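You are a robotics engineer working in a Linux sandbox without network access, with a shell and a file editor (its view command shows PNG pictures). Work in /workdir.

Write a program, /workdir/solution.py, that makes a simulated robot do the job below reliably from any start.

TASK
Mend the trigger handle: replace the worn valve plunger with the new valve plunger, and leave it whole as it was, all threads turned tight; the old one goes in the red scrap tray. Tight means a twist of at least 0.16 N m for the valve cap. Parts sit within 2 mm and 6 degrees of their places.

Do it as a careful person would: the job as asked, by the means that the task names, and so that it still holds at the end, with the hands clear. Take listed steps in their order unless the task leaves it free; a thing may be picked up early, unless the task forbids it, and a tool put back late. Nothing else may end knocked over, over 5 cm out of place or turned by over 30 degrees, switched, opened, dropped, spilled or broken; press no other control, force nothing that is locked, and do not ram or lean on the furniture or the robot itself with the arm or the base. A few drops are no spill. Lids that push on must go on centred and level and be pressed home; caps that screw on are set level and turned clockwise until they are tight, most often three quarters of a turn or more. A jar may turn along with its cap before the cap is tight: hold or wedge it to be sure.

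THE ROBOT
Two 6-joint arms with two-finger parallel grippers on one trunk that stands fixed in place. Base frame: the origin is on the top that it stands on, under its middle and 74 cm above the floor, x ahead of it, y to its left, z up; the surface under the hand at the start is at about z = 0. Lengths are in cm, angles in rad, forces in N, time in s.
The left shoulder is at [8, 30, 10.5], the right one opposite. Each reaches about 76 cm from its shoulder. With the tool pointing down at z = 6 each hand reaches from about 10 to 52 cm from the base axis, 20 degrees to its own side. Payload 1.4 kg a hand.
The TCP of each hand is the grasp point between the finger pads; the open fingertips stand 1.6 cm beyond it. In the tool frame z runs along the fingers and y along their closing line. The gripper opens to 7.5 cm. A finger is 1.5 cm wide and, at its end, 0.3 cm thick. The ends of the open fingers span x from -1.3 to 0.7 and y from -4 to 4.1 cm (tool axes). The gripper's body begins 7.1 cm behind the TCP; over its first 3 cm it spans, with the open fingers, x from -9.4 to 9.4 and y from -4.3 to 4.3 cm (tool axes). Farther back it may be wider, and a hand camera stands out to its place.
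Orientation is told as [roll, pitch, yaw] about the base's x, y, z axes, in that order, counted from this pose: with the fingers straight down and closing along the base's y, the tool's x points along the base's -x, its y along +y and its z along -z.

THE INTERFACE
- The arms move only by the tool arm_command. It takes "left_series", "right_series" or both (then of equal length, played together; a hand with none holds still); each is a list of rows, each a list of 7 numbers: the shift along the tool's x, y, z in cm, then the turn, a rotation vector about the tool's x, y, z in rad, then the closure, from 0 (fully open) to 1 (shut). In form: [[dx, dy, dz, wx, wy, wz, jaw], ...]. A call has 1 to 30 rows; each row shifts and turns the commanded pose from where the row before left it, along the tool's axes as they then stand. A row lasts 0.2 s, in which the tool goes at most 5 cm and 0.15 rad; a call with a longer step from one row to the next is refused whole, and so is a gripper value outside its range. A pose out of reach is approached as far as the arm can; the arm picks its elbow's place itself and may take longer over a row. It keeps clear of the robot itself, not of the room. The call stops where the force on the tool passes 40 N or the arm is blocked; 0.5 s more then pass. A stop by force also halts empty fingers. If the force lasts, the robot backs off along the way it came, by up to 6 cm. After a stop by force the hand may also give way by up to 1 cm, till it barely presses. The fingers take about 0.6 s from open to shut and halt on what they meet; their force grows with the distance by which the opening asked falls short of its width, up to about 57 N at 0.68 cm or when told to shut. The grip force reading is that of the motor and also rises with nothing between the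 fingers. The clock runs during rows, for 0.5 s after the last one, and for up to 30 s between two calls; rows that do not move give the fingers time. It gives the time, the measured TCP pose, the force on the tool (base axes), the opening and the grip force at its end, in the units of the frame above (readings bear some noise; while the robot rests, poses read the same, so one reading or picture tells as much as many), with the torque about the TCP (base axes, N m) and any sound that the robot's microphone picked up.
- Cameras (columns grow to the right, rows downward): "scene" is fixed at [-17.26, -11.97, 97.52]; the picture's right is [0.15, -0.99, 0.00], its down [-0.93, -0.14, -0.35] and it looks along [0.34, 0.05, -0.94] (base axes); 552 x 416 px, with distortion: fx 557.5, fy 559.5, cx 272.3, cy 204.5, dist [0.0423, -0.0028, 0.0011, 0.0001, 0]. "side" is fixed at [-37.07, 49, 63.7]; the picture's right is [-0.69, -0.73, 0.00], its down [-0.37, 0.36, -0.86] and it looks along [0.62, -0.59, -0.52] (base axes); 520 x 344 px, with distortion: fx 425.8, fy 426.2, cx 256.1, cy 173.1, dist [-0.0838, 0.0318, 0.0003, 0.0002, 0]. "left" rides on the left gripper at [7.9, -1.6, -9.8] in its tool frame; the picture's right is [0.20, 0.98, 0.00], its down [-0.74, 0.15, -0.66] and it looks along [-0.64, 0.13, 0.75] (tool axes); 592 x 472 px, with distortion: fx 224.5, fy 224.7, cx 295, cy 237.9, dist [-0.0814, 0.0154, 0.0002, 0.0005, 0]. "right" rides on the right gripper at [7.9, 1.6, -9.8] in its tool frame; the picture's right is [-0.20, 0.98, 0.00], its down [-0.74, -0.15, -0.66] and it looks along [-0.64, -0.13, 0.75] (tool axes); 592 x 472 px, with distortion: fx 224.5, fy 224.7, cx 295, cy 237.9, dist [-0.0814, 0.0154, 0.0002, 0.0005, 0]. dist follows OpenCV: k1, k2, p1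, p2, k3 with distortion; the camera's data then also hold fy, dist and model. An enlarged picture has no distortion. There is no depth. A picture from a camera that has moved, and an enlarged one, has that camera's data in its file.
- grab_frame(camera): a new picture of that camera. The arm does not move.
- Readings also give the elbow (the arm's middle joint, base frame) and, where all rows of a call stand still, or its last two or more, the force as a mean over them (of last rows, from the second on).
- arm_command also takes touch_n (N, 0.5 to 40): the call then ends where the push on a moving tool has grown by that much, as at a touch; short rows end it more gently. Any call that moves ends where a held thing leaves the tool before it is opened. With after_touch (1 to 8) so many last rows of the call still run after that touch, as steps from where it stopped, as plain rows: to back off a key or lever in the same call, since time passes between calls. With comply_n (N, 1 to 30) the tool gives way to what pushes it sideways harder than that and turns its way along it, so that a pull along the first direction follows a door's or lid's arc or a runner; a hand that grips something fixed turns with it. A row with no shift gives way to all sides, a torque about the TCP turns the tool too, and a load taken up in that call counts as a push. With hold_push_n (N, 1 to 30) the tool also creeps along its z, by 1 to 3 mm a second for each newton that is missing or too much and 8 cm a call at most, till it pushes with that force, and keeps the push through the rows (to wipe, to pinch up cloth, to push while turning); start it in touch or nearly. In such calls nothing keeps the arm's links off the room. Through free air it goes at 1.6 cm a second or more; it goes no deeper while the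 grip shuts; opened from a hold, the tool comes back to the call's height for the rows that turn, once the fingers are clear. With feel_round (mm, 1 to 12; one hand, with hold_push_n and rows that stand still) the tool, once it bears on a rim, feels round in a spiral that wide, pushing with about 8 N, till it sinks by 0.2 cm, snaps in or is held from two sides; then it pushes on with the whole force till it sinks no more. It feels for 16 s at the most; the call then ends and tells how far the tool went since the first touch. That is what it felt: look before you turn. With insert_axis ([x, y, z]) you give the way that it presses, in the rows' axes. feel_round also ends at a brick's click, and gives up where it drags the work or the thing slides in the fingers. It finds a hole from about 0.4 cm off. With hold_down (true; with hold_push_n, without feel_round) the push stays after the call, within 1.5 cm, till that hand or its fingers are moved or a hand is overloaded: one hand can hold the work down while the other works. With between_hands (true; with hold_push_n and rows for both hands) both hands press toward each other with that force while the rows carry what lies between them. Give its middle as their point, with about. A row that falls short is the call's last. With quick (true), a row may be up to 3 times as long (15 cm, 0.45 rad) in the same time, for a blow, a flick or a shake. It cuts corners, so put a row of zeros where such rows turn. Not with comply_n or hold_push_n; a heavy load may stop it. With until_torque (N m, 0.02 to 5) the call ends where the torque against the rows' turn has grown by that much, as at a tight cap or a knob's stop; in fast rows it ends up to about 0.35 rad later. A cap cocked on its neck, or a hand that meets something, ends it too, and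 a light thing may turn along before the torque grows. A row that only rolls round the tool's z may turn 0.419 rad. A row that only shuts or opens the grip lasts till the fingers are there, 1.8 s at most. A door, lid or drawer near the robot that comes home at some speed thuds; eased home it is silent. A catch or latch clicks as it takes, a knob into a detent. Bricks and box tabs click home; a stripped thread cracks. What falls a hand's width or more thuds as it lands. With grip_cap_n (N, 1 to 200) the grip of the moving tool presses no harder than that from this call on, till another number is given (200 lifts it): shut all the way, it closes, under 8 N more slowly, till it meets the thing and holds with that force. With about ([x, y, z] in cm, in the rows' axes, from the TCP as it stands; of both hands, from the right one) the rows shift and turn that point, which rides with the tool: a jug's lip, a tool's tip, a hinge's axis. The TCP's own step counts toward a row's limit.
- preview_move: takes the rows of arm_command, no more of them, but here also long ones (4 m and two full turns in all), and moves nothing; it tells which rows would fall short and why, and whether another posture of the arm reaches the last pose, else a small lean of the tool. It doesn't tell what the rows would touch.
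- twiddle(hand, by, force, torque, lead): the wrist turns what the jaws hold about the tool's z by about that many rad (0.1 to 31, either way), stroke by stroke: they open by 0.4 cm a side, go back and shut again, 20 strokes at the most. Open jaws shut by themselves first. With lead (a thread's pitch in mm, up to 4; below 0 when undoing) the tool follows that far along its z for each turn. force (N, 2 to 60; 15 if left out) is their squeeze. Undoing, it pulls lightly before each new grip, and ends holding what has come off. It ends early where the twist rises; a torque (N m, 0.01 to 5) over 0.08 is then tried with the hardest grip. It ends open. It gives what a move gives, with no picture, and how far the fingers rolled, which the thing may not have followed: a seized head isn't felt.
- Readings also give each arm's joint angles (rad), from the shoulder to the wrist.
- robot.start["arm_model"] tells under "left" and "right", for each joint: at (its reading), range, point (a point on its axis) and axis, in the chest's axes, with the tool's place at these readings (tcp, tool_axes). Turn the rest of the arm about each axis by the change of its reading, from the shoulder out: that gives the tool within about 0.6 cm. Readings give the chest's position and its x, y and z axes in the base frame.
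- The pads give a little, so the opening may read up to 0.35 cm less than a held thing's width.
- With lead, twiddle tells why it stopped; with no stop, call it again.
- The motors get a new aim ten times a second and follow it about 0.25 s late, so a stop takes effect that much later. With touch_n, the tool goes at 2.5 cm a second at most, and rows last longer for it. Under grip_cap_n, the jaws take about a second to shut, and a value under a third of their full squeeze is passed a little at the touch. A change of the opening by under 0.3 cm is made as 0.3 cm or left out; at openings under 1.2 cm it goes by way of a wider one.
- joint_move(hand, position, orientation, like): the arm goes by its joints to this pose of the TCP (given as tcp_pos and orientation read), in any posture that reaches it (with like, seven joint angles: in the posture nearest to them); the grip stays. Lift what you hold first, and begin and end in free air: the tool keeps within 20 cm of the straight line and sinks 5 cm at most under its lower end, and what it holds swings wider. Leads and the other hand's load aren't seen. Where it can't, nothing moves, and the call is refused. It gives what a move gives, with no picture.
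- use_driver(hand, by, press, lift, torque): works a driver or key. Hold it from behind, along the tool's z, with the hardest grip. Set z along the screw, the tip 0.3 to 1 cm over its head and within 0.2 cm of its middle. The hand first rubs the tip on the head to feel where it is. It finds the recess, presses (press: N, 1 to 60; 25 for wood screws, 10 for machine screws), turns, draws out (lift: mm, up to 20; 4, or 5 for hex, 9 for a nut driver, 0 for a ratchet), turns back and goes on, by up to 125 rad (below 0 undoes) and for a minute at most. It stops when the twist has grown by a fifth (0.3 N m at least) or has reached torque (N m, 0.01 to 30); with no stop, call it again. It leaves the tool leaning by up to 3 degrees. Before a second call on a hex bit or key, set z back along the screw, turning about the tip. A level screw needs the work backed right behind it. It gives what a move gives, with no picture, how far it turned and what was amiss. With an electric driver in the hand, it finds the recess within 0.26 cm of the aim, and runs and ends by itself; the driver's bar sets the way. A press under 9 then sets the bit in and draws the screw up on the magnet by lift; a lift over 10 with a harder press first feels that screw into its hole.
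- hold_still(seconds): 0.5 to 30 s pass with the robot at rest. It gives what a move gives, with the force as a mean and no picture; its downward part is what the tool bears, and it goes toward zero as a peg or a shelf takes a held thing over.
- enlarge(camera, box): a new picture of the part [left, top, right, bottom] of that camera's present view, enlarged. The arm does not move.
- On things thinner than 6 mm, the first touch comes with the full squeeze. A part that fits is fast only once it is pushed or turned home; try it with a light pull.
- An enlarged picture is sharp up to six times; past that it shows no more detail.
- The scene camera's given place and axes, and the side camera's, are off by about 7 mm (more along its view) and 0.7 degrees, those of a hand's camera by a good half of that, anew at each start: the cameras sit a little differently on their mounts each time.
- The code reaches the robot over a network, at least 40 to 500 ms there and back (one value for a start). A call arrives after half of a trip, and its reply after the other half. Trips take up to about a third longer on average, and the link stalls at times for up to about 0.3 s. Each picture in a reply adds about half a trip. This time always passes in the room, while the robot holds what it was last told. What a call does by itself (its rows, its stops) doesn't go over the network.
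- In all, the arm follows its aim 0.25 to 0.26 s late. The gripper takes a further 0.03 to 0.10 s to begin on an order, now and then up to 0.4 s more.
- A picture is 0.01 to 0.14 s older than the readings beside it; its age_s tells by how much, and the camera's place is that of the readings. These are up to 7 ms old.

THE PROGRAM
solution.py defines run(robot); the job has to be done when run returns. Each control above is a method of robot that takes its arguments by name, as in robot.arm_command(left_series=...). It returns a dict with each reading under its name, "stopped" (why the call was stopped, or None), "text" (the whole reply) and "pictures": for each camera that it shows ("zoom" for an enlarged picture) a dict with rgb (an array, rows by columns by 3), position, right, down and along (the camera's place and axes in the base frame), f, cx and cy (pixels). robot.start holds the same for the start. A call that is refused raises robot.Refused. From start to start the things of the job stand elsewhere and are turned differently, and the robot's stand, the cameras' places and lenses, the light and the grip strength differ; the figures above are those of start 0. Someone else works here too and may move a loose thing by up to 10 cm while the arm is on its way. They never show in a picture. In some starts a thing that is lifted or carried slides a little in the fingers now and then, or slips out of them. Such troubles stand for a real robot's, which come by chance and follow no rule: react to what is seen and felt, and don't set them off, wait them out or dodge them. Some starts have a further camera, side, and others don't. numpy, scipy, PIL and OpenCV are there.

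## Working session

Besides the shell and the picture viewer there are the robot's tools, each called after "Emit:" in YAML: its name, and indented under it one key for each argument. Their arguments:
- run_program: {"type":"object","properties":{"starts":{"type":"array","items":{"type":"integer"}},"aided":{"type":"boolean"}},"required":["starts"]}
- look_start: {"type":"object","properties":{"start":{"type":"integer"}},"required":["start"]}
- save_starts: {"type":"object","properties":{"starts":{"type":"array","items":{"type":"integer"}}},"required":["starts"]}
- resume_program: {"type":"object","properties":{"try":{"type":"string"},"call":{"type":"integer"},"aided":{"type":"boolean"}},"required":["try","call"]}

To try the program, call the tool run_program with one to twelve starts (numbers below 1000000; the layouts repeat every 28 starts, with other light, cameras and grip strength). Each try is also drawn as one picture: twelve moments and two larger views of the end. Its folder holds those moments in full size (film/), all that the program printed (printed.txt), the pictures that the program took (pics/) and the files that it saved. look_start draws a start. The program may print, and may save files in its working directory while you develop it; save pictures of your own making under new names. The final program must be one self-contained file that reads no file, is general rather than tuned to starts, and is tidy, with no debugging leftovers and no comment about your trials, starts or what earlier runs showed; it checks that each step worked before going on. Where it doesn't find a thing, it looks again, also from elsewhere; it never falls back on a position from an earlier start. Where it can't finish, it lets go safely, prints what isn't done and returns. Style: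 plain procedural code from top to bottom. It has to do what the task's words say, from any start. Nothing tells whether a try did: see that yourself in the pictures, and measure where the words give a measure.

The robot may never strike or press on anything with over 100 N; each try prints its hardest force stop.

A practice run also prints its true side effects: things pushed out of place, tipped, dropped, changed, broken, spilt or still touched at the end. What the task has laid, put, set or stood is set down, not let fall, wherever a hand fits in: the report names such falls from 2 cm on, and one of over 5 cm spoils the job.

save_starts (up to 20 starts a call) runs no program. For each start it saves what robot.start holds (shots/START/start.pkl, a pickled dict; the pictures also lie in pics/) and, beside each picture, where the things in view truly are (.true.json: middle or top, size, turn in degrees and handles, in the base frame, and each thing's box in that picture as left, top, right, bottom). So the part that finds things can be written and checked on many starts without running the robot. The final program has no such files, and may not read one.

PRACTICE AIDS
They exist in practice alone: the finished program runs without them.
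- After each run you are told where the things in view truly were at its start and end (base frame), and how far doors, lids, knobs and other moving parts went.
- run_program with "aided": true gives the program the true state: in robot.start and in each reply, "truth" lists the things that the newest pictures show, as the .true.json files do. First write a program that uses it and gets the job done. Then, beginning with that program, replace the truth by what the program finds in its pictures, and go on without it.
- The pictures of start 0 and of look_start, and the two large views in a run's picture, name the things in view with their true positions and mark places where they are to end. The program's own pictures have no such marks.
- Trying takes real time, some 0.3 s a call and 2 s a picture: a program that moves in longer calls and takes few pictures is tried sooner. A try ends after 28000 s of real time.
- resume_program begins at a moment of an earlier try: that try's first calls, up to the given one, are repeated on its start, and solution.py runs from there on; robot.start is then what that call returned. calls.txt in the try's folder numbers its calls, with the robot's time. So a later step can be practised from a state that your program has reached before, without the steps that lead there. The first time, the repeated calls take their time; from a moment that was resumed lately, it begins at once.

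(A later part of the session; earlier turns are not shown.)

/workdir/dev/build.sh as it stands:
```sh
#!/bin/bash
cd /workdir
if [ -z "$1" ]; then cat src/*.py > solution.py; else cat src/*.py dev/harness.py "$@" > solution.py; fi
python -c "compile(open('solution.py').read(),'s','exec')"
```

```bash
cd /workdir && cp -r src dev/src_ctx11 && dev/build.sh && wc -l solution.py && grep -nE "open\(|pickle|imwrite|truth|sleep|import " solution.py; grep -n "print(" solution.py; python -m pyflakes solution.py 2>&1 | head; md5sum solution.py
```

```text
1977 solution.py
10:from functools import partial
11:from itertools import islice, product
12:from types import SimpleNamespace
14:import cv2
15:import numpy as np
16:from scipy.optimize import least_squares
17:from scipy.spatial.transform import Rotation
1922:            print(f"Picking up again: {trouble}.")
1966:            print(f"Could not {task}: {trouble}.")
1975:        print(f"Could not take the hand clear: {trouble}.")
1977:        print(f"Not done: {'; '.join(undone)}.")
python3.13: No module named pyflakes
afeef017589d0b44efb86ef5f3657b5e  solution.py
```

Emit:
run_program:
  starts: [2601,2630,2659,2688,2717,2746,2775,2804,2833,2862]
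  aided: false

```text
start 2601: the program ran to its end; ended at 528 s after 300 calls; force stops 0; side effects: none; picture: runs/041_start2601/film.png
truly, at the start (base frame, cm): new valve plunger middle [20.9, 22.3, 2.3], turned 41.0 degrees; valve cap middle [14.5, 20.0, 7.6], turned -90.0 degrees; red scrap tray top [12.7, 49.5, 0.4], turned -115.0 degrees; plain trigger housing middle [46.9, -30.9, 2.3], turned -91.0 degrees; leaflet middle [41.3, 24.0, 13.3], turned -103.0 degrees; returns bench stock tray middle [50.0, -31.0, 2.3], turned -89.0 degrees; plain trigger housing middle [53.1, -30.8, 2.3], turned -86.0 degrees; red scrap tray middle [12.7, 49.5, 1.5], turned -115.0 degrees; spares board middle [12.0, -3.5, 0.8], turned -90.0 degrees
truly, at the end (base frame, cm): new valve plunger middle [14.5, 20.0, 6.3], turned 21.0 degrees; valve spring middle [14.4, 20.0, 7.5], turned -80.0 degrees; valve cap middle [14.5, 20.0, 7.6], turned -121.0 degrees; worn valve plunger middle [12.8, 49.0, 2.7], turned 30.0 degrees; red scrap tray top [12.7, 49.5, 0.4], turned -115.0 degrees; plain trigger housing middle [46.9, -30.9, 2.3], turned -91.0 degrees; returns bench stock tray middle [50.0, -31.0, 2.3], turned -89.0 degrees; plain trigger housing middle [53.1, -30.8, 2.3], turned -86.0 degrees; leaflet middle [41.3, 24.0, 13.3], turned -103.0 degrees; spares board middle [12.0, -3.5, 0.8], turned -90.0 degrees; red scrap tray middle [12.7, 49.5, 1.5], turned -115.0 degrees

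start 2630: the program ran to its end; ended at 699 s after 319 calls; force stops 0; side effects: none; picture: runs/041_start2630/film.png
truly, at the start (base frame, cm): new valve plunger middle [10.3, -15.0, 2.3], turned -49.0 degrees; valve cap middle [14.5, 20.0, 7.6], turned -90.0 degrees; red scrap tray top [21.9, 51.1, 0.4], turned -111.0 degrees; plain trigger housing middle [46.9, -30.9, 2.3], turned -91.0 degrees; returns bench stock tray middle [50.0, -31.0, 2.3], turned -89.0 degrees; plain trigger housing middle [53.1, -30.8, 2.3], turned -86.0 degrees; red scrap tray middle [21.9, 51.1, 1.5], turned -111.0 degrees; leaflet middle [36.4, 8.6, 13.3], turned -92.0 degrees; spares board middle [12.0, -3.5, 0.8], turned -90.0 degrees
truly, at the end (base frame, cm): new valve plunger middle [14.5, 20.0, 6.3], turned 88.0 degrees; valve spring middle [14.5, 20.0, 7.5], turned -112.0 degrees; valve cap middle [14.5, 20.0, 7.6], turned -63.0 degrees; worn valve plunger middle [21.1, 51.3, 2.7], turned 14.0 degrees; red scrap tray top [21.9, 51.1, 0.4], turned -111.0 degrees; plain trigger housing middle [46.9, -30.9, 2.3], turned -91.0 degrees; returns bench stock tray middle [50.0, -31.0, 2.3], turned -89.0 degrees; plain trigger housing middle [53.1, -30.8, 2.3], turned -86.0 degrees; leaflet middle [36.4, 8.6, 13.3], turned -92.0 degrees; spares board middle [12.0, -3.5, 0.8], turned -90.0 degrees; red scrap tray middle [21.9, 51.1, 1.5], turned -111.0 degrees

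start 2659: the program ran to its end; ended at 502 s after 288 calls; force stops 0; side effects: none; picture: runs/041_start2659/film.png
truly, at the start (base frame, cm): new valve plunger middle [22.1, 19.6, 2.3], turned 115.0 degrees; valve cap middle [14.5, 20.0, 7.6], turned -90.0 degrees; red scrap tray top [10.7, 51.4, 0.4], turned -83.0 degrees; plain trigger housing middle [46.9, -30.9, 2.3], turned -91.0 degrees; returns bench stock tray middle [50.0, -31.0, 2.3], turned -89.0 degrees; plain trigger housing middle [53.1, -30.8, 2.3], turned -86.0 degrees; leaflet middle [46.4, 17.5, 13.3], turned -84.0 degrees; red scrap tray middle [10.7, 51.4, 1.5], turned -83.0 degrees; spares board middle [12.0, -3.5, 0.8], turned -90.0 degrees
truly, at the end (base frame, cm): new valve plunger middle [14.5, 20.0, 6.3], turned 99.0 degrees; valve spring middle [14.4, 20.0, 7.5], turned -88.0 degrees; valve cap middle [14.5, 20.0, 7.6], turned -43.0 degrees; worn valve plunger middle [11.3, 51.2, 2.7], turned 35.0 degrees; red scrap tray top [10.7, 51.4, 0.4], turned -83.0 degrees; plain trigger housing middle [46.9, -30.9, 2.3], turned -91.0 degrees; returns bench stock tray middle [50.0, -31.0, 2.3], turned -89.0 degrees; plain trigger housing middle [53.1, -30.8, 2.3], turned -86.0 degrees; spares board middle [12.0, -3.5, 0.8], turned -90.0 degrees; leaflet middle [46.4, 17.5, 13.3], turned -84.0 degrees; red scrap tray middle [10.7, 51.4, 1.5], turned -83.0 degrees

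start 2688: the program ran to its end; ended at 711 s after 428 calls; force stops 0; side effects: none; picture: runs/041_start2688/film.png
truly, at the start (base frame, cm): new valve plunger middle [22.5, -24.8, 2.3], turned 138.0 degrees; valve cap middle [14.5, -20.0, 7.6], turned -90.0 degrees; red scrap tray top [17.3, 8.9, 0.4], turned -115.0 degrees; leaflet middle [40.9, -11.7, 13.3], turned -81.0 degrees; spares board middle [12.0, -43.5, 0.8], turned -90.0 degrees; red scrap tray middle [17.3, 8.9, 1.5], turned -115.0 degrees
truly, at the end (base frame, cm): new valve plunger middle [14.5, -20.0, 6.2], turned -164.0 degrees; valve spring middle [14.5, -20.0, 7.5], turned -91.0 degrees; valve cap middle [14.5, -20.0, 7.6], turned -40.0 degrees; worn valve plunger middle [17.7, 8.1, 2.7], turned -105.0 degrees; red scrap tray top [17.3, 8.9, 0.4], turned -115.0 degrees; leaflet middle [40.9, -11.7, 13.3], turned -81.0 degrees; spares board middle [12.0, -43.5, 0.8], turned -90.0 degrees; red scrap tray middle [17.3, 8.9, 1.5], turned -115.0 degrees

start 2717: the program ran to its end; ended at 581 s after 332 calls; force stops 0; side effects: none; picture: runs/041_start2717/film.png
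truly, at the start (base frame, cm): new valve plunger middle [12.5, -49.5, 2.3], turned 132.0 degrees; valve cap middle [14.5, -20.0, 7.6], turned -90.0 degrees; red scrap tray top [22.0, 1.4, 0.4], turned -54.0 degrees; leaflet middle [47.9, -20.7, 13.3], turned -90.0 degrees; red scrap tray middle [22.0, 1.4, 1.5], turned -54.0 degrees; spares board middle [12.0, -44.7, 0.8], turned -68.0 degrees
truly, at the end (base frame, cm): new valve plunger middle [14.5, -20.0, 6.3], turned -115.0 degrees; valve spring middle [14.5, -20.0, 7.5], turned -65.0 degrees; valve cap middle [14.5, -20.0, 7.6], turned -38.0 degrees; worn valve plunger middle [22.4, 1.6, 2.7], turned -72.0 degrees; red scrap tray top [22.0, 1.4, 0.4], turned -54.0 degrees; red scrap tray middle [22.0, 1.4, 1.5], turned -54.0 degrees; spares board middle [12.0, -44.7, 0.8], turned -68.0 degrees; leaflet middle [47.9, -20.7, 13.3], turned -90.0 degrees

start 2746: the program ran to its end; ended at 582 s after 304 calls; force stops 0; side effects: none; picture: runs/041_start2746/film.png
truly, at the start (base frame, cm): new valve plunger middle [15.2, 3.3, 2.3], turned -116.0 degrees; valve cap middle [14.5, 20.0, 7.6], turned -90.0 degrees; red scrap tray top [16.5, 47.9, 0.4], turned -104.0 degrees; plain trigger housing middle [46.9, -30.9, 2.3], turned -91.0 degrees; red scrap tray middle [16.5, 47.9, 1.5], turned -104.0 degrees; returns bench stock tray middle [50.0, -31.0, 2.3], turned -89.0 degrees; plain trigger housing middle [53.1, -30.8, 2.3], turned -86.0 degrees; leaflet middle [36.5, 27.1, 13.3], turned -85.0 degrees; spares board middle [12.0, -3.5, 0.8], turned -90.0 degrees
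truly, at the end (base frame, cm): new valve plunger middle [14.5, 20.0, 6.3], turned -82.0 degrees; valve spring middle [14.5, 20.0, 7.5], turned -61.0 degrees; valve cap middle [14.5, 20.0, 7.6], turned -60.0 degrees; worn valve plunger middle [16.9, 47.8, 2.7], turned 6.0 degrees; red scrap tray top [16.5, 47.9, 0.4], turned -104.0 degrees; plain trigger housing middle [46.9, -30.9, 2.3], turned -91.0 degrees; returns bench stock tray middle [50.0, -31.0, 2.3], turned -89.0 degrees; plain trigger housing middle [53.1, -30.8, 2.3], turned -86.0 degrees; leaflet middle [36.5, 27.1, 13.3], turned -85.0 degrees; spares board middle [12.0, -3.5, 0.8], turned -90.0 degrees; red scrap tray middle [16.5, 47.9, 1.5], turned -104.0 degrees

start 2775: the program ran to its end; ended at 684 s after 342 calls; force stops 0; side effects: none; picture: runs/041_start2775/film.png
truly, at the start (base frame, cm): new valve plunger middle [21.2, 13.1, 2.3], turned 76.0 degrees; valve cap middle [14.5, 20.0, 7.6], turned -90.0 degrees; red scrap tray top [13.1, 49.6, 0.4], turned -93.0 degrees; plain trigger housing middle [46.9, -30.9, 2.3], turned -91.0 degrees; leaflet middle [39.3, 29.5, 13.3], turned -97.0 degrees; returns bench stock tray middle [50.0, -31.0, 2.3], turned -89.0 degrees; plain trigger housing middle [53.1, -30.8, 2.3], turned -86.0 degrees; red scrap tray middle [13.1, 49.6, 1.5], turned -93.0 degrees; spares board middle [12.0, -3.5, 0.8], turned -90.0 degrees
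truly, at the end (base frame, cm): new valve plunger middle [14.5, 20.0, 6.3], turned 119.0 degrees; valve spring middle [14.4, 20.0, 7.5], turned -95.0 degrees; valve cap middle [14.5, 20.0, 7.6], turned -35.0 degrees; worn valve plunger middle [12.5, 50.2, 2.7], turned 22.0 degrees; red scrap tray top [13.1, 49.6, 0.4], turned -93.0 degrees; plain trigger housing middle [46.9, -30.9, 2.3], turned -91.0 degrees; returns bench stock tray middle [50.0, -31.0, 2.3], turned -89.0 degrees; plain trigger housing middle [53.1, -30.8, 2.3], turned -86.0 degrees; leaflet middle [39.3, 29.5, 13.3], turned -97.0 degrees; spares board middle [12.0, -3.5, 0.8], turned -90.0 degrees; red scrap tray middle [13.1, 49.6, 1.5], turned -93.0 degrees

start 2804: the program ran to its end; ended at 616 s after 296 calls; force stops 0; side effects: none; picture: runs/041_start2804/film.png
truly, at the start (base frame, cm): new valve plunger middle [22.1, -27.9, 2.3], turned 24.0 degrees; valve cap middle [14.5, -20.0, 7.6], turned -90.0 degrees; red scrap tray top [16.4, 9.9, 0.4], turned -121.0 degrees; leaflet middle [41.2, -26.1, 13.3], turned -75.0 degrees; spares board middle [12.0, -43.5, 0.8], turned -90.0 degrees; red scrap tray middle [16.4, 9.9, 1.5], turned -121.0 degrees
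truly, at the end (base frame, cm): new valve plunger middle [14.5, -20.0, 6.3], turned 100.0 degrees; valve spring middle [14.4, -20.0, 7.5], turned -89.0 degrees; valve cap middle [14.5, -20.0, 7.6], turned -46.0 degrees; worn valve plunger middle [16.4, 10.4, 2.7], turned -121.0 degrees; red scrap tray top [16.4, 9.9, 0.4], turned -121.0 degrees; leaflet middle [41.2, -26.1, 13.3], turned -75.0 degrees; spares board middle [12.0, -43.5, 0.8], turned -90.0 degrees; red scrap tray middle [16.4, 9.9, 1.5], turned -121.0 degrees

start 2833: the program ran to its end; ended at 332 s after 174 calls; force stops 0; side effects: none; picture: runs/041_start2833/film.png
truly, at the start (base frame, cm): new valve plunger middle [6.5, 3.6, 2.3], turned 17.0 degrees; valve cap middle [14.5, 20.0, 7.6], turned -90.0 degrees; red scrap tray top [9.2, 50.2, 0.4], turned -125.0 degrees; plain trigger housing middle [46.9, -30.9, 2.3], turned -91.0 degrees; leaflet middle [39.4, 33.0, 13.3], turned -75.0 degrees; returns bench stock tray middle [50.0, -31.0, 2.3], turned -89.0 degrees; plain trigger housing middle [53.1, -30.8, 2.3], turned -86.0 degrees; spares board middle [12.0, -3.5, 0.8], turned -90.0 degrees; red scrap tray middle [9.2, 50.2, 1.5], turned -125.0 degrees
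truly, at the end (base frame, cm): new valve plunger middle [7.3, 0.7, 0.7], turned 16.0 degrees; valve spring middle [23.9, 26.2, 1.3], turned -110.0 degrees; valve cap middle [24.0, 16.2, 1.6], turned -38.0 degrees; worn valve plunger middle [8.8, 50.6, 2.7], turned 30.0 degrees; red scrap tray top [9.2, 50.2, 0.4], turned -125.0 degrees; plain trigger housing middle [46.9, -30.9, 2.3], turned -91.0 degrees; returns bench stock tray middle [50.0, -31.0, 2.3], turned -89.0 degrees; spares board middle [12.0, -3.5, 0.8], turned -90.0 degrees; plain trigger housing middle [53.1, -30.8, 2.3], turned -86.0 degrees; leaflet middle [39.4, 33.0, 13.3], turned -75.0 degrees
Picking up again: the new plunger slipped out of the fingers.
Could not put the new plunger in: the new plunger has fallen where the hand cannot pick it up.
Not done: put the new plunger in; put the spring back; screw the cap on tight.

start 2862: the program ran to its end; ended at 608 s after 311 calls; force stops 0; side effects: none; picture: runs/041_start2862/film.png
truly, at the start (base frame, cm): new valve plunger middle [15.1, -6.6, 2.3], turned 76.0 degrees; valve cap middle [14.5, 10.0, 7.6], turned -90.0 degrees; red scrap tray top [19.7, 36.3, 0.4], turned -85.0 degrees; plain trigger housing middle [46.9, -40.9, 2.3], turned -91.0 degrees; returns bench stock tray middle [50.0, -41.0, 2.3], turned -89.0 degrees; plain trigger housing middle [53.1, -40.8, 2.3], turned -86.0 degrees; red scrap tray middle [19.7, 36.3, 1.5], turned -85.0 degrees; leaflet middle [39.0, 4.3, 13.3], turned -83.0 degrees; spares board middle [12.0, -13.5, 0.8], turned -90.0 degrees
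truly, at the end (base frame, cm): new valve plunger middle [14.5, 10.0, 6.3], turned 61.0 degrees; valve spring middle [14.5, 10.1, 7.5], turned -80.0 degrees; valve cap middle [14.5, 10.0, 7.6], turned -46.0 degrees; worn valve plunger middle [19.4, 36.3, 2.7], turned 55.0 degrees; red scrap tray top [19.7, 36.3, 0.4], turned -85.0 degrees; plain trigger housing middle [46.9, -40.9, 2.3], turned -91.0 degrees; returns bench stock tray middle [50.0, -41.0, 2.3], turned -89.0 degrees; plain trigger housing middle [53.1, -40.8, 2.3], turned -86.0 degrees; leaflet middle [38.2, -1.2, 13.3], turned -82.0 degrees; spares board middle [12.0, -13.5, 0.8], turned -90.0 degrees; red scrap tray middle [19.7, 36.3, 1.5], turned -85.0 degrees
```

View /workdir/runs/041_start2833/film.png

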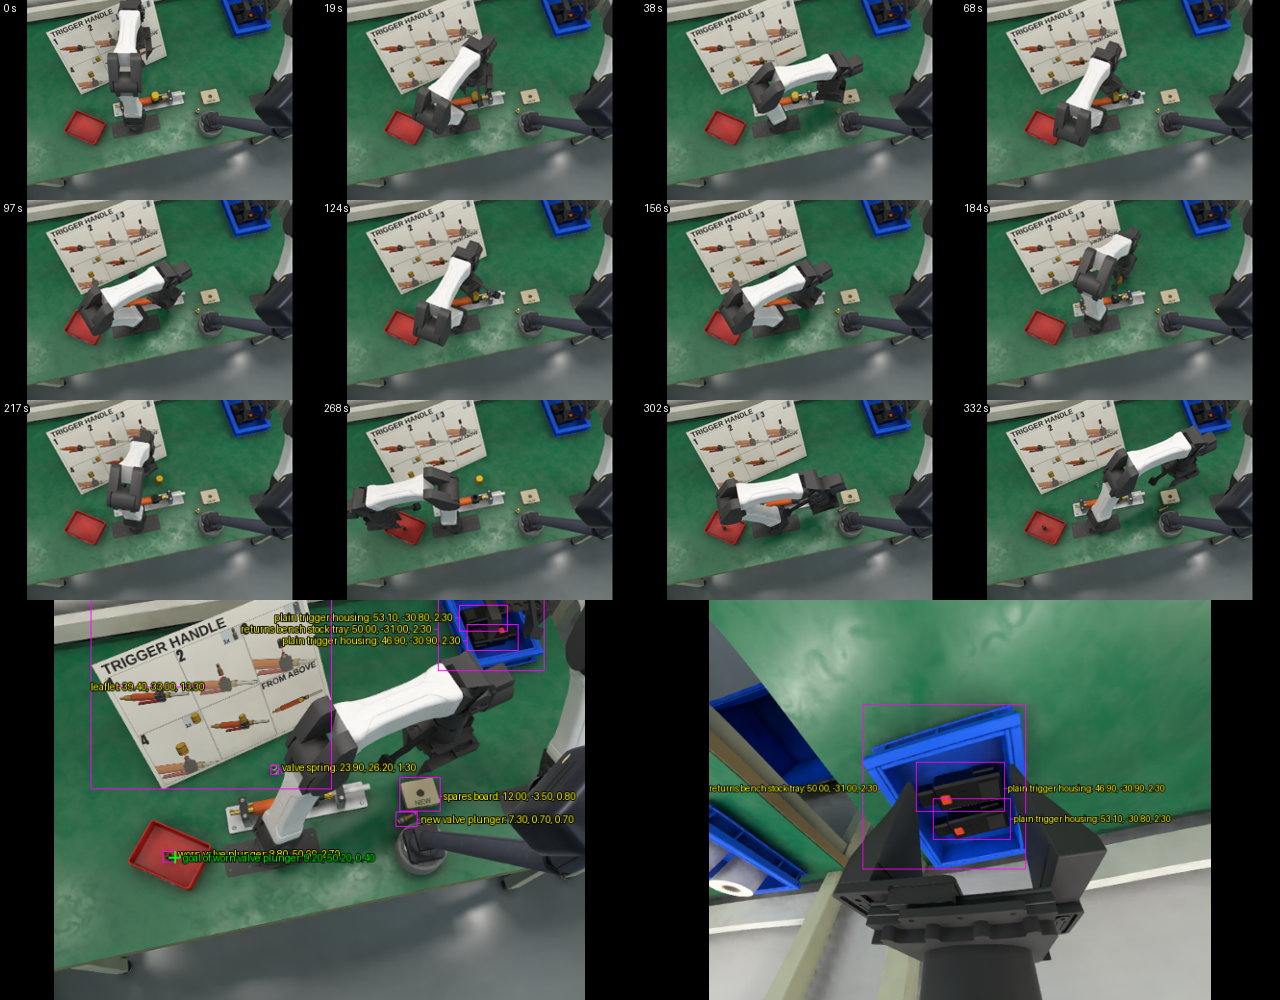

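```bash
cd /workdir && ls runs/041_start2833 runs/041_start2833/pics | head -80; tail -30 runs/041_start2833/calls.txt | cut -c1-220; cat dev/harness.py
```

```text
runs/041_start2833:
calls.txt
film
film.png
pics
printed.txt
solution.py

runs/041_start2833/pics:
000_left.json
000_left.png
000_right.json
000_right.png
000_scene.json
000_scene.png
000_side.json
000_side.png
002_left.json
002_left.png
005_left.json
005_left.png
008_left.json
008_left.png
010_left.json
010_left.png
013_left.json
013_left.png
015_left.json
015_left.png
018_left.json
018_left.png
020_left.json
020_left.png
023_left.json
023_left.png
025_zoom.json
025_zoom.png
096_zoom.json
096_zoom.png
099_left.json
099_left.png
100_zoom.json
100_zoom.png
113_zoom.json
113_zoom.png
124_zoom.json
124_zoom.png
126_left.json
126_left.png
127_zoom.json
127_zoom.png
138_zoom.json
138_zoom.png
152_zoom.json
152_zoom.png
154_left.json
154_left.png
155_scene.json
155_scene.png
156_side.json
156_side.png
168_left.json
168_left.png
171_zoom.json
171_zoom.png
174_zoom.json
174_zoom.png
182_zoom.json
182_zoom.png
183_left.json
183_left.png
184_zoom.json
184_zoom.png
185_left.json
185_left.png
186_scene.json
186_scene.png
187_side.json
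187_side.png
189_left.json
145 282.8 s enlarge
146 284.4 s arm_command
147 285.5 s arm_command
148 287.8 s arm_command
149 290.9 s arm_command
150 292.2 s arm_command
151 297.8 s arm_command
152 298.0 s enlarge
153 298.5 s grab_frame
154 298.9 s enlarge
155 301.7 s grab_frame
156 302.0 s grab_frame
157 302.3 s grab_frame
158 306.4 s arm_command
159 306.6 s grab_frame
160 309.0 s arm_command
161 309.2 s grab_frame
162 309.5 s grab_frame
163 312.8 s arm_command
164 312.9 s enlarge
165 313.4 s grab_frame
166 313.8 s enlarge
167 316.7 s enlarge
168 321.2 s arm_command
169 321.4 s enlarge
170 321.9 s grab_frame
171 322.3 s enlarge
172 325.1 s enlarge
173 329.5 s arm_command
174 332.2 s arm_command


# ================= development harness =================
import pickle,time,traceback,sys,functools
np.set_printoptions(precision=2,suppress=True,linewidth=220)
LOG=[];DEV=SimpleNamespace(truth={},now={},clock=0,job=None,tag='',calls=0,depth=0,stack=[])
class Spy:
    def __init__(s,robot): s._r=robot;s.start=robot.start;s.Refused=robot.Refused;s.see(robot.start)
    def see(s,r):
        DEV.clock=r.get('clock',DEV.clock);DEV.reply=r
        if 'truth' in r and r.get('pictures'):
            DEV.now={t['name']:t for t in r['truth'] if 'centre' in t};DEV.truth.update(DEV.now)
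        if r is not s.start:
            ex=[l for l in r['text'].split('\n') if l and l.split(':')[0] not in r and not l.startswith('truth') and 'joints allow' not in l]
            if ex and not r.get('pictures'): P('   !!',ex)
            for k in r:
                if k not in s.start and k not in ('stopped','text') and r[k]: P('   KEY',k,r[k])
    def __getattr__(s,k):
        def f(**a):
            r=getattr(s._r,k)(**a);DEV.calls+=1;s.see(r)
            if k=='joint_move': P('RESYNC')
            return r
        return f
TRACE=open('trace.txt','w');_print=print
def P(*a): _print(f'[{DEV.clock:.0f}s c{DEV.calls}]'+' '*len(DEV.stack),*a,file=TRACE,flush=True)
def print(*a,**k): _print(*a,**k);P(*a)
def brief(x):
    if isinstance(x,np.ndarray) and x.shape==(4,4): return f'{x[:3,3]} tilt{np.degrees(x[:2,2]).round(1)}'
    if isinstance(x,(float,np.floating)): return f'{x:.2f}'
    if isinstance(x,(tuple,list)): return '('+', '.join(brief(y) for y in x)+')'
    return str(x)
def state(job):
    a=job.arm;t=tool_now(a)
    return f'tcp {brief(t)} slack {(slack_of(a)*1e3).round().astype(int)} gap {a.gap}'+(f' foot {brief(t@a.hold)}' if a.held else '')
TN={'cap':'valve cap','spring':'valve spring','new plunger':'new valve plunger','worn plunger':'worn valve plunger'}
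def true_of(name):
    t=DEV.now.get(TN[name]);return f"TRUE {t['centre']} tilt {t.get('tilt')} z {t.get('foot_top_z')}" if t else ''
_look=look
def look(job,camera=None,window=None):
    box=window
    v=_look(job,camera,box);a=job.arm
    LOG.append(dict(tag='/'.join(DEV.stack),cam=camera or a.hand,box=box,jpg=cv2.imencode('.png',v.rgb)[1],pose=v.pose.copy(),lens=v.lens,dist=v.dist,angles=a.angles.copy(),heading=a.heading.copy(),slack=slack_of(a),tcp=a.tcp.copy(),true=a.true,camera=a.camera,gap=a.gap,held=a.held,hold=a.hold,truth=DEV.now,clock=DEV.clock,call=DEV.calls,places=dict(job.places),stack=list(job.stack),tool=tool_now(a)))
    return v
MOVES=[];_note=note
def note(job,reply):
    a=job.arm;before=a.angles;cmd=a.command
    try: return _note(job,reply)
    finally: MOVES.append(dict(tag='/'.join(DEV.stack),clock=DEV.clock,call=DEV.calls,before=before,q=a.angles,slack=slack_of(a),band=a.band.copy(),F=a.force,T=a.torque,gap=a.gap,held=a.held,tool=tool_now(a)))
_fit_part=fit_part
def fit_part(view,name,guess,spread,lowest=0.0):
    f=_fit_part(view,name,guess,spread);LOG[-1].setdefault('fits',[]).append(dict(name=name,guess=guess,spread=spread,lowest=lowest,fit=f))
    P('fit',name,f'share {f.share:.2f} n {f.fitting} at {brief(f.pose)} d {(f.pose-guess)[:3,3]}' if f else 'NONE',true_of(name));return f
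_fit_fallen=fit_fallen
def fit_fallen(view,name,spot):
    f=_fit_fallen(view,name,spot);P('fallen',name,f'share {f.share:.2f} at {brief(f.pose)}' if f else 'NOT',true_of(name));return f
def trace(name,show_state=False,enter=False):
    fn=globals()[name]
    def w(job,*a,**k):
        DEV.job=job;args=' '.join(brief(x) for x in a if not(isinstance(x,np.ndarray) and x.shape in((4,4),(6,))))
        if enter: P('>',name,args);snap(job)
        DEV.stack.append(name)
        try: r=fn(job,*a,**k)
        finally: DEV.stack.pop()
        P(name,args,'->',brief(r),state(job) if show_state else '');return r
    globals()[name]=w
def snap(job):
    d={k:v for k,v in vars(job).items() if k!='robot'}
    d['views']=[SimpleNamespace(**{**vars(v),'maps':None}) for v in job.views]
    d['start']={k:v for k,v in job.robot.start.items()}
    pickle.dump(d,open(f'job_{DEV.calls}.pkl','wb'))
for _n in('search','unscrew','park','take_from_valve','take_from_bench','scrap','insert','screw_down','stand_up','after_slip','find'):
    if _n in globals(): trace(_n,enter=True)
for _n in('settle','lower','stir','close_on','travel','roll_round'): trace(_n,True)
for _n in('lookout','sight','stands','crowded','stroke_range','twist_now','in_tray'): trace(_n)
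_cal=calibrate
def calibrate(job):
    DEV.stack.append('cal');P({k:step_of(v)[[0,1,5]] for k,v in job.places.items()});_cal(job);DEV.stack.pop();a=job.arm
    P('cal',a.hand,np.degrees(a.read.zero-a.true.zero).round(1),'H',step_of(job.places['handle'])[[0,1,5]],true_of('cap'))
_run=run
def run(robot):
    try: _run(Spy(robot))
    except Exception: traceback.print_exc(file=sys.stdout)
    pickle.dump(LOG,open('log.pkl','wb'));pickle.dump(MOVES,open('moves.pkl','wb'));P('END')

def restore(robot,run_name,call):
    d=pickle.load(open(f'/workdir/runs/{run_name}/job_{call}.pkl','rb'));now=robot.start
    robot.start=d.pop('start',None) or pickle.load(open(f"/workdir/shots/{run_name.split('start')[1]}/start.pkl",'rb'))
    job=SimpleNamespace(robot=robot,**d);DEV.calls=call;before=job.arm.tcp;take_readings(job.arm,now);P('restored, off by',(job.arm.tcp-before)[:3,3]);return job
def catch_up(job,run_name,call):
    """bring a restored job's arm to the state after a later call"""
    m=[m for m in pickle.load(open(f'/workdir/runs/{run_name}/moves.pkl','rb')) if m['call']<=call][-1];a=job.arm
    a.command=tool_pose(a.read,m['q']+m['slack']);a.band=m['band'];a.held=m['held'];a.jaw=1.0 if m['gap']<2.95 else round(1-m['gap']/7.5,3);DEV.calls=call
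```

```bash
cd /workdir && ls runs/041_start2833/pics/*.png | tail -22 && sed -n 125,146p runs/041_start2833/calls.txt && python - <<'E'
import cv2,glob,numpy as np
fs=sorted(glob.glob('runs/041_start2833/pics/*.png'))
fs=[f for f in fs if int(f.split('/')[-1][:3])>=168 and ('left' in f or 'zoom' in f)]
ims=[]
for f in fs[:16]:
    im=cv2.resize(cv2.imread(f),(400,320));cv2.putText(im,f.split('/')[-1],(5,20),0,0.6,(0,255,255),2);ims.append(im)
while len(ims)%4: ims.append(0*ims[0])
cv2.imwrite('dev/m.png',np.vstack([np.hstack(ims[i:i+4]) for i in range(0,len(ims),4)]))
E
```

```text
runs/041_start2833/pics/155_scene.png
runs/041_start2833/pics/156_side.png
runs/041_start2833/pics/168_left.png
runs/041_start2833/pics/171_zoom.png
runs/041_start2833/pics/174_zoom.png
runs/041_start2833/pics/182_zoom.png
runs/041_start2833/pics/183_left.png
runs/041_start2833/pics/184_zoom.png
runs/041_start2833/pics/185_left.png
runs/041_start2833/pics/186_scene.png
runs/041_start2833/pics/187_side.png
runs/041_start2833/pics/189_left.png
runs/041_start2833/pics/191_left.png
runs/041_start2833/pics/192_scene.png
runs/041_start2833/pics/194_zoom.png
runs/041_start2833/pics/195_left.png
runs/041_start2833/pics/196_zoom.png
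runs/041_start2833/pics/197_zoom.png
runs/041_start2833/pics/199_zoom.png
runs/041_start2833/pics/200_left.png
runs/041_start2833/pics/201_zoom.png
runs/041_start2833/pics/202_zoom.png
125 246.2 s enlarge
126 252.3 s arm_command
127 252.5 s grab_frame
128 252.8 s grab_frame
129 253.1 s grab_frame
130 255.9 s arm_command
131 257.2 s arm_command
132 258.3 s arm_command
133 259.4 s arm_command
134 260.4 s arm_command
135 261.5 s arm_command
136 262.6 s arm_command
137 263.7 s arm_command
138 265.0 s arm_command
139 267.7 s arm_command
140 267.9 s grab_frame
141 269.4 s arm_command
142 279.8 s arm_command
143 280.0 s enlarge
144 282.6 s arm_command
145 282.8 s enlarge
146 284.4 s arm_command
```

View /workdir/dev/m.png

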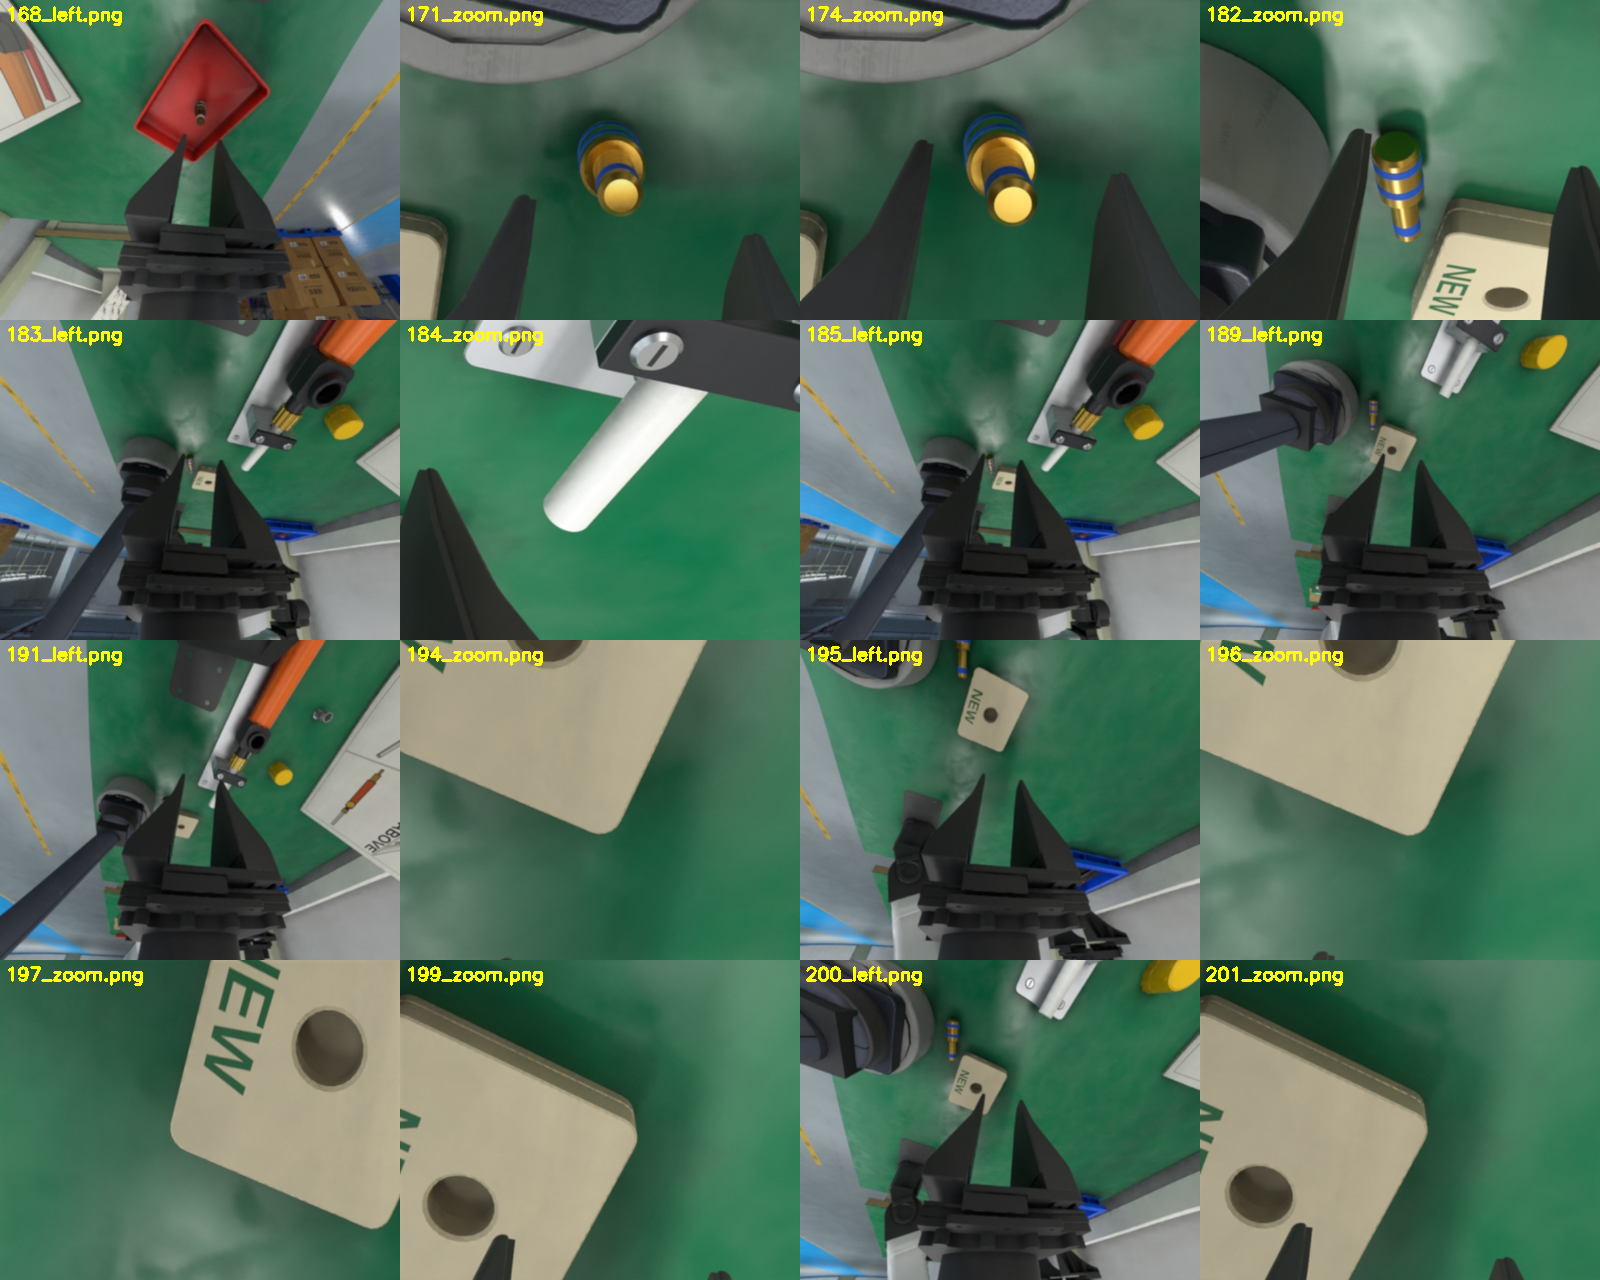

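```bash
cd /workdir && grep -l "plan_standing\|fallen_grips" dev/*.py; for f in $(grep -l "plan_standing\|fallen_grips" dev/t*.py | tail -2); do echo "== $f"; cat $f; done; cat dev/sub.py; nproc; ls runs | grep -c . ; grep -n "def on_side" -A8 src/d_edges.py; grep -n "def fit_fallen" -A32 src/d_edges.py
```

```text
dev/t60.py
dev/t89.py
== dev/t60.py
exec(open('/workdir/dev/ld.py').read())
import re
rng=np.random.default_rng(0)
for r in sys.argv[1:]:
    T=open(f'/workdir/runs/{r}/trace.txt').read();c=re.findall(r'c(\d+)\] > take_from_bench',T)[0]
    job=job_of(r,c);all_views(job,r,c);arm=job.arm;arm.gap=3.5;out=[];t0=time.time()
    for name in('new plunger','spring','cap'):
      home=job.places[name];p=PARTS[name]
      for k in range(3):
        spot=home[:3,3]*[1,1,0]+rng.normal(size=3)*[1,1,0];pose=flat(*spot[:2],rng.uniform(0,6.3))@frame([-p.height/2,0,p.radius],turn([0,np.pi/2,0]));res=''
        for step in range(3):
            job.places[name]=pose
            try: g,pl=plan_standing(job,name)
            except Unfinished: res+='X%d'%len(fallen_grips(job,name,pose));break
            got=pl[0]@inverse(g.rest)@g.hold
            if abs(got[2,2])>.9: res+='U' if got[2,2]>0 or name=='spring' else 'D';break
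            res+='r';pose=got
        out.append(res)
      job.places[name]=home;out.append('|')
    print(r,*out,round(time.time()-t0),flush=True)
== dev/t89.py
exec(open('/workdir/dev/ld.py').read())
import re
from multiprocessing import Pool
name=sys.argv[1];N=int(sys.argv[2])
def one(run):
    T=open(f'/workdir/runs/{run}/trace.txt').read();m=re.search(rf'c(\d+)\] > take_from_bench {name}',T)
    if not m: return ''
    job=job_of(run,m.group(1));rng=np.random.default_rng(1);p0=job.places.pop(name)[:3,3]*[1,1,0];part=PARTS[name];bad=[];n=0;up=0;t=time.time()
    B=[b for _,bs in obstacles(job).values() for b in bs]
    while n<N:
        d=rng.uniform(-10,10,2);yaw=rng.uniform(0,6.28)
        p=p0+[*d,0]
        if np.hypot(*d)>10 or box_distance(B,p+.7*UP)<part.height/2+.3: continue
        n+=1;job.places[name]=on_side(part,p,yaw)
        try: g,pl=plan_standing(job,name);up+=g.turns_up
        except Unfinished:
            o=job.places.pop(name);near=min((round(float(box_distance(b,p+.7*UP)),1),k) for k,(_,b) in obstacles(job).items());job.places[name]=o
            bad.append((round(float(np.linalg.norm((p-job.arm.true.points[0])[:2]))),*near,len(fallen_grips(job,name,o))))
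        job.places.pop(name)
    return f'{run} up {up} bad {len(bad)}/{N} {(time.time()-t)/N:.1f}s {bad}'
runs=[r.split('/')[-1] for r in sorted(glob.glob('/workdir/runs/034_*'))+sorted(glob.glob('/workdir/runs/036_*'))[2:]]
with Pool(2) as P:
    for r in P.imap(one,runs): print(r,flush=True)
def sub(f,a,b):
    f=f if '/' in f else __import__('glob').glob(f'/workdir/src/{f}*.py')[0]
    s=open(f).read();assert s.count(a)==1,(f,s.count(a),a);open(f,'w').write(s.replace(a,b))
def swap(f,name,new):
    """replace a top-level function"""
    import re
    f=f if '/' in f else __import__('glob').glob(f'/workdir/src/{f}*.py')[0]
    s=open(f).read();m=re.search(rf'^def {name}\(.*?(?=^\S|\Z)',s.replace('\n\n\n','\n\n\n'),re.S|re.M)
    i=s.index(f'def {name}(');m=re.search(r'\n\n\n(?=\S)',s[i:]);j=i+m.start()+1 if m else len(s)
    open(f,'w').write(s[:i]+new.strip('\n')+'\n'+s[j:] if new.strip() else s[:i]+s[j+2:])
2
149
292:def on_side(part, middle, yaw):
293-    """The pose of a part that lies with its middle at a spot and its top toward the yaw."""
294-    return flat(*middle[:2], yaw) @ frame([-part.height / 2, 0, part.radius], turn([0, np.pi / 2, 0]))
295-
296-
297-def fit_fallen(view, name, spot):
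298-    """The fit of a part that lies on its side near a spot, or None. A spring must show its coils too."""
299-    model, part, image, fits = partial(fallen_edges, name), PARTS[name], smoothed(view, 1.0), []
300-    spread = np.array([0.15, 0.6, 0.6, 0.2, 0.02, 0.01])
297:def fit_fallen(view, name, spot):
298-    """The fit of a part that lies on its side near a spot, or None. A spring must show its coils too."""
299-    model, part, image, fits = partial(fallen_edges, name), PARTS[name], smoothed(view, 1.0), []
300-    spread = np.array([0.15, 0.6, 0.6, 0.2, 0.02, 0.01])
301-    for yaw in np.arange(16) * np.pi / 8:
302-        trial = scatter_edges(view, model, on_side(part, spot, yaw), spread, (16, 10, 6, 3))[0]
303-        fits.append(fit_edges(view, image, model, trial, trial, spread, (6, 4, 3), 1.5))
304-    best, least = max(fits, key=lambda fit: fit.fitting), part.shows
305-    if name == "spring":
306-        best, least = best_fit(view, name, best.pose, [0.15, 0.15, 0.2, 0.08, 0.04]), 0.2
307-    if best.share < least or best.fitting < 26 or mistaken(view, name, best.pose):
308-        return None
309-    middle = on_level(view, project(view, carry(best.pose, part.height / 2 * UP)), part.radius)[0]
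310-    best.pose = on_side(part, middle, np.arctan2(best.pose[1, 2], best.pose[0, 2]))
311-    return best
```

```bash
cd /workdir && for d in runs/0[23456789]*_start* runs/04*_start*; do if grep -q "Picking up again\|slipped" $d/printed.txt 2>/dev/null; then echo "== $d: $(grep -h 'again\|Could\|Not done' $d/printed.txt | tr '\n' ' ' | cut -c1-200)"; grep -h "> after_slip\|fallen.*share" -A0 $d/trace.txt 2>/dev/null | head -3 | cut -c1-170; grep -h -B1 "Picking up again" $d/trace.txt 2>/dev/null | head -1 | cut -c1-170; fi; done | head -120
```

```text
== runs/021_start212: Not done: the spring slipped out of the fingers 
== runs/021_start241: Not done: the worn plunger slipped out of the fingers 
== runs/031_start241: Picking up again: the worn plunger slipped out of the fingers. 
[241s c122] > after_slip worn plunger
[237s c120]  settle  -> 0.05 tcp [14.61 19.88  8.8 ] tilt[-0.1  0.2] slack [ 14 -14   0   3  -3 -13] gap 2.98
== runs/031_start446: Picking up again: the worn plunger slipped out of the fingers. 
[275s c123] > after_slip worn plunger
[269s c121]  settle  -> 0.11 tcp [14.34 19.91  8.77] tilt[-0.3  0.3] slack [-9  4 -1 -5  1  0] gap 3.02
== runs/032_start910: Picking up again: the new plunger slipped out of the fingers. 
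[307s c139] > after_slip new plunger
[302s c137]  settle 0.08 -> 0.04 tcp [19.25 15.58  4.84] tilt[-0. -0.] slack [ 2 13  9 15 15 -2] gap 3.17
== runs/038_start1846: Picking up again: the worn plunger slipped out of the fingers. 
[277s c116] > after_slip worn plunger
[272s c114]  settle  -> 0.03 tcp [14.46 19.94  8.85] tilt[ 0. -0.] slack [ 5  7  5 -4 -6  3] gap 3.0
== runs/038_start1904: Picking up again: the worn plunger slipped out of the fingers. 
[291s c164] > after_slip worn plunger
[286s c162]  settle  -> 0.05 tcp [ 14.48 -19.65   8.83] tilt[0.  0.1] slack [ -3   4  11 -15   6 -13] gap 2.94
== runs/039_start2049: Picking up again: the worn plunger slipped out of the fingers. 
[268s c134] > after_slip worn plunger
[263s c132]  settle  -> 0.06 tcp [14.31 20.    8.82] tilt[-0.1  0.1] slack [  2  13 -19  -3  -7  -2] gap 2.86
== runs/040_start2426: Picking up again: the spring slipped out of the fingers. 
[223s c108] > after_slip spring
--
[364s c206]    fallen spring share 0.34 at [37.49 31.32  0.7 ] tilt[-52.2  23.6] 
[220s c107] > park spring
== runs/041_start2833: Picking up again: the new plunger slipped out of the fingers. Could not put the new plunger in: the new plunger has fallen where the hand cannot pick it up. Not done: put the new plunger in; put the s
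== runs/040_start2426: Picking up again: the spring slipped out of the fingers. 
[223s c108] > after_slip spring
--
[364s c206]    fallen spring share 0.34 at [37.49 31.32  0.7 ] tilt[-52.2  23.6] 
[220s c107] > park spring
== runs/041_start2833: Picking up again: the new plunger slipped out of the fingers. Could not put the new plunger in: the new plunger has fallen where the hand cannot pick it up. Not done: put the new plunger in; put the s
```

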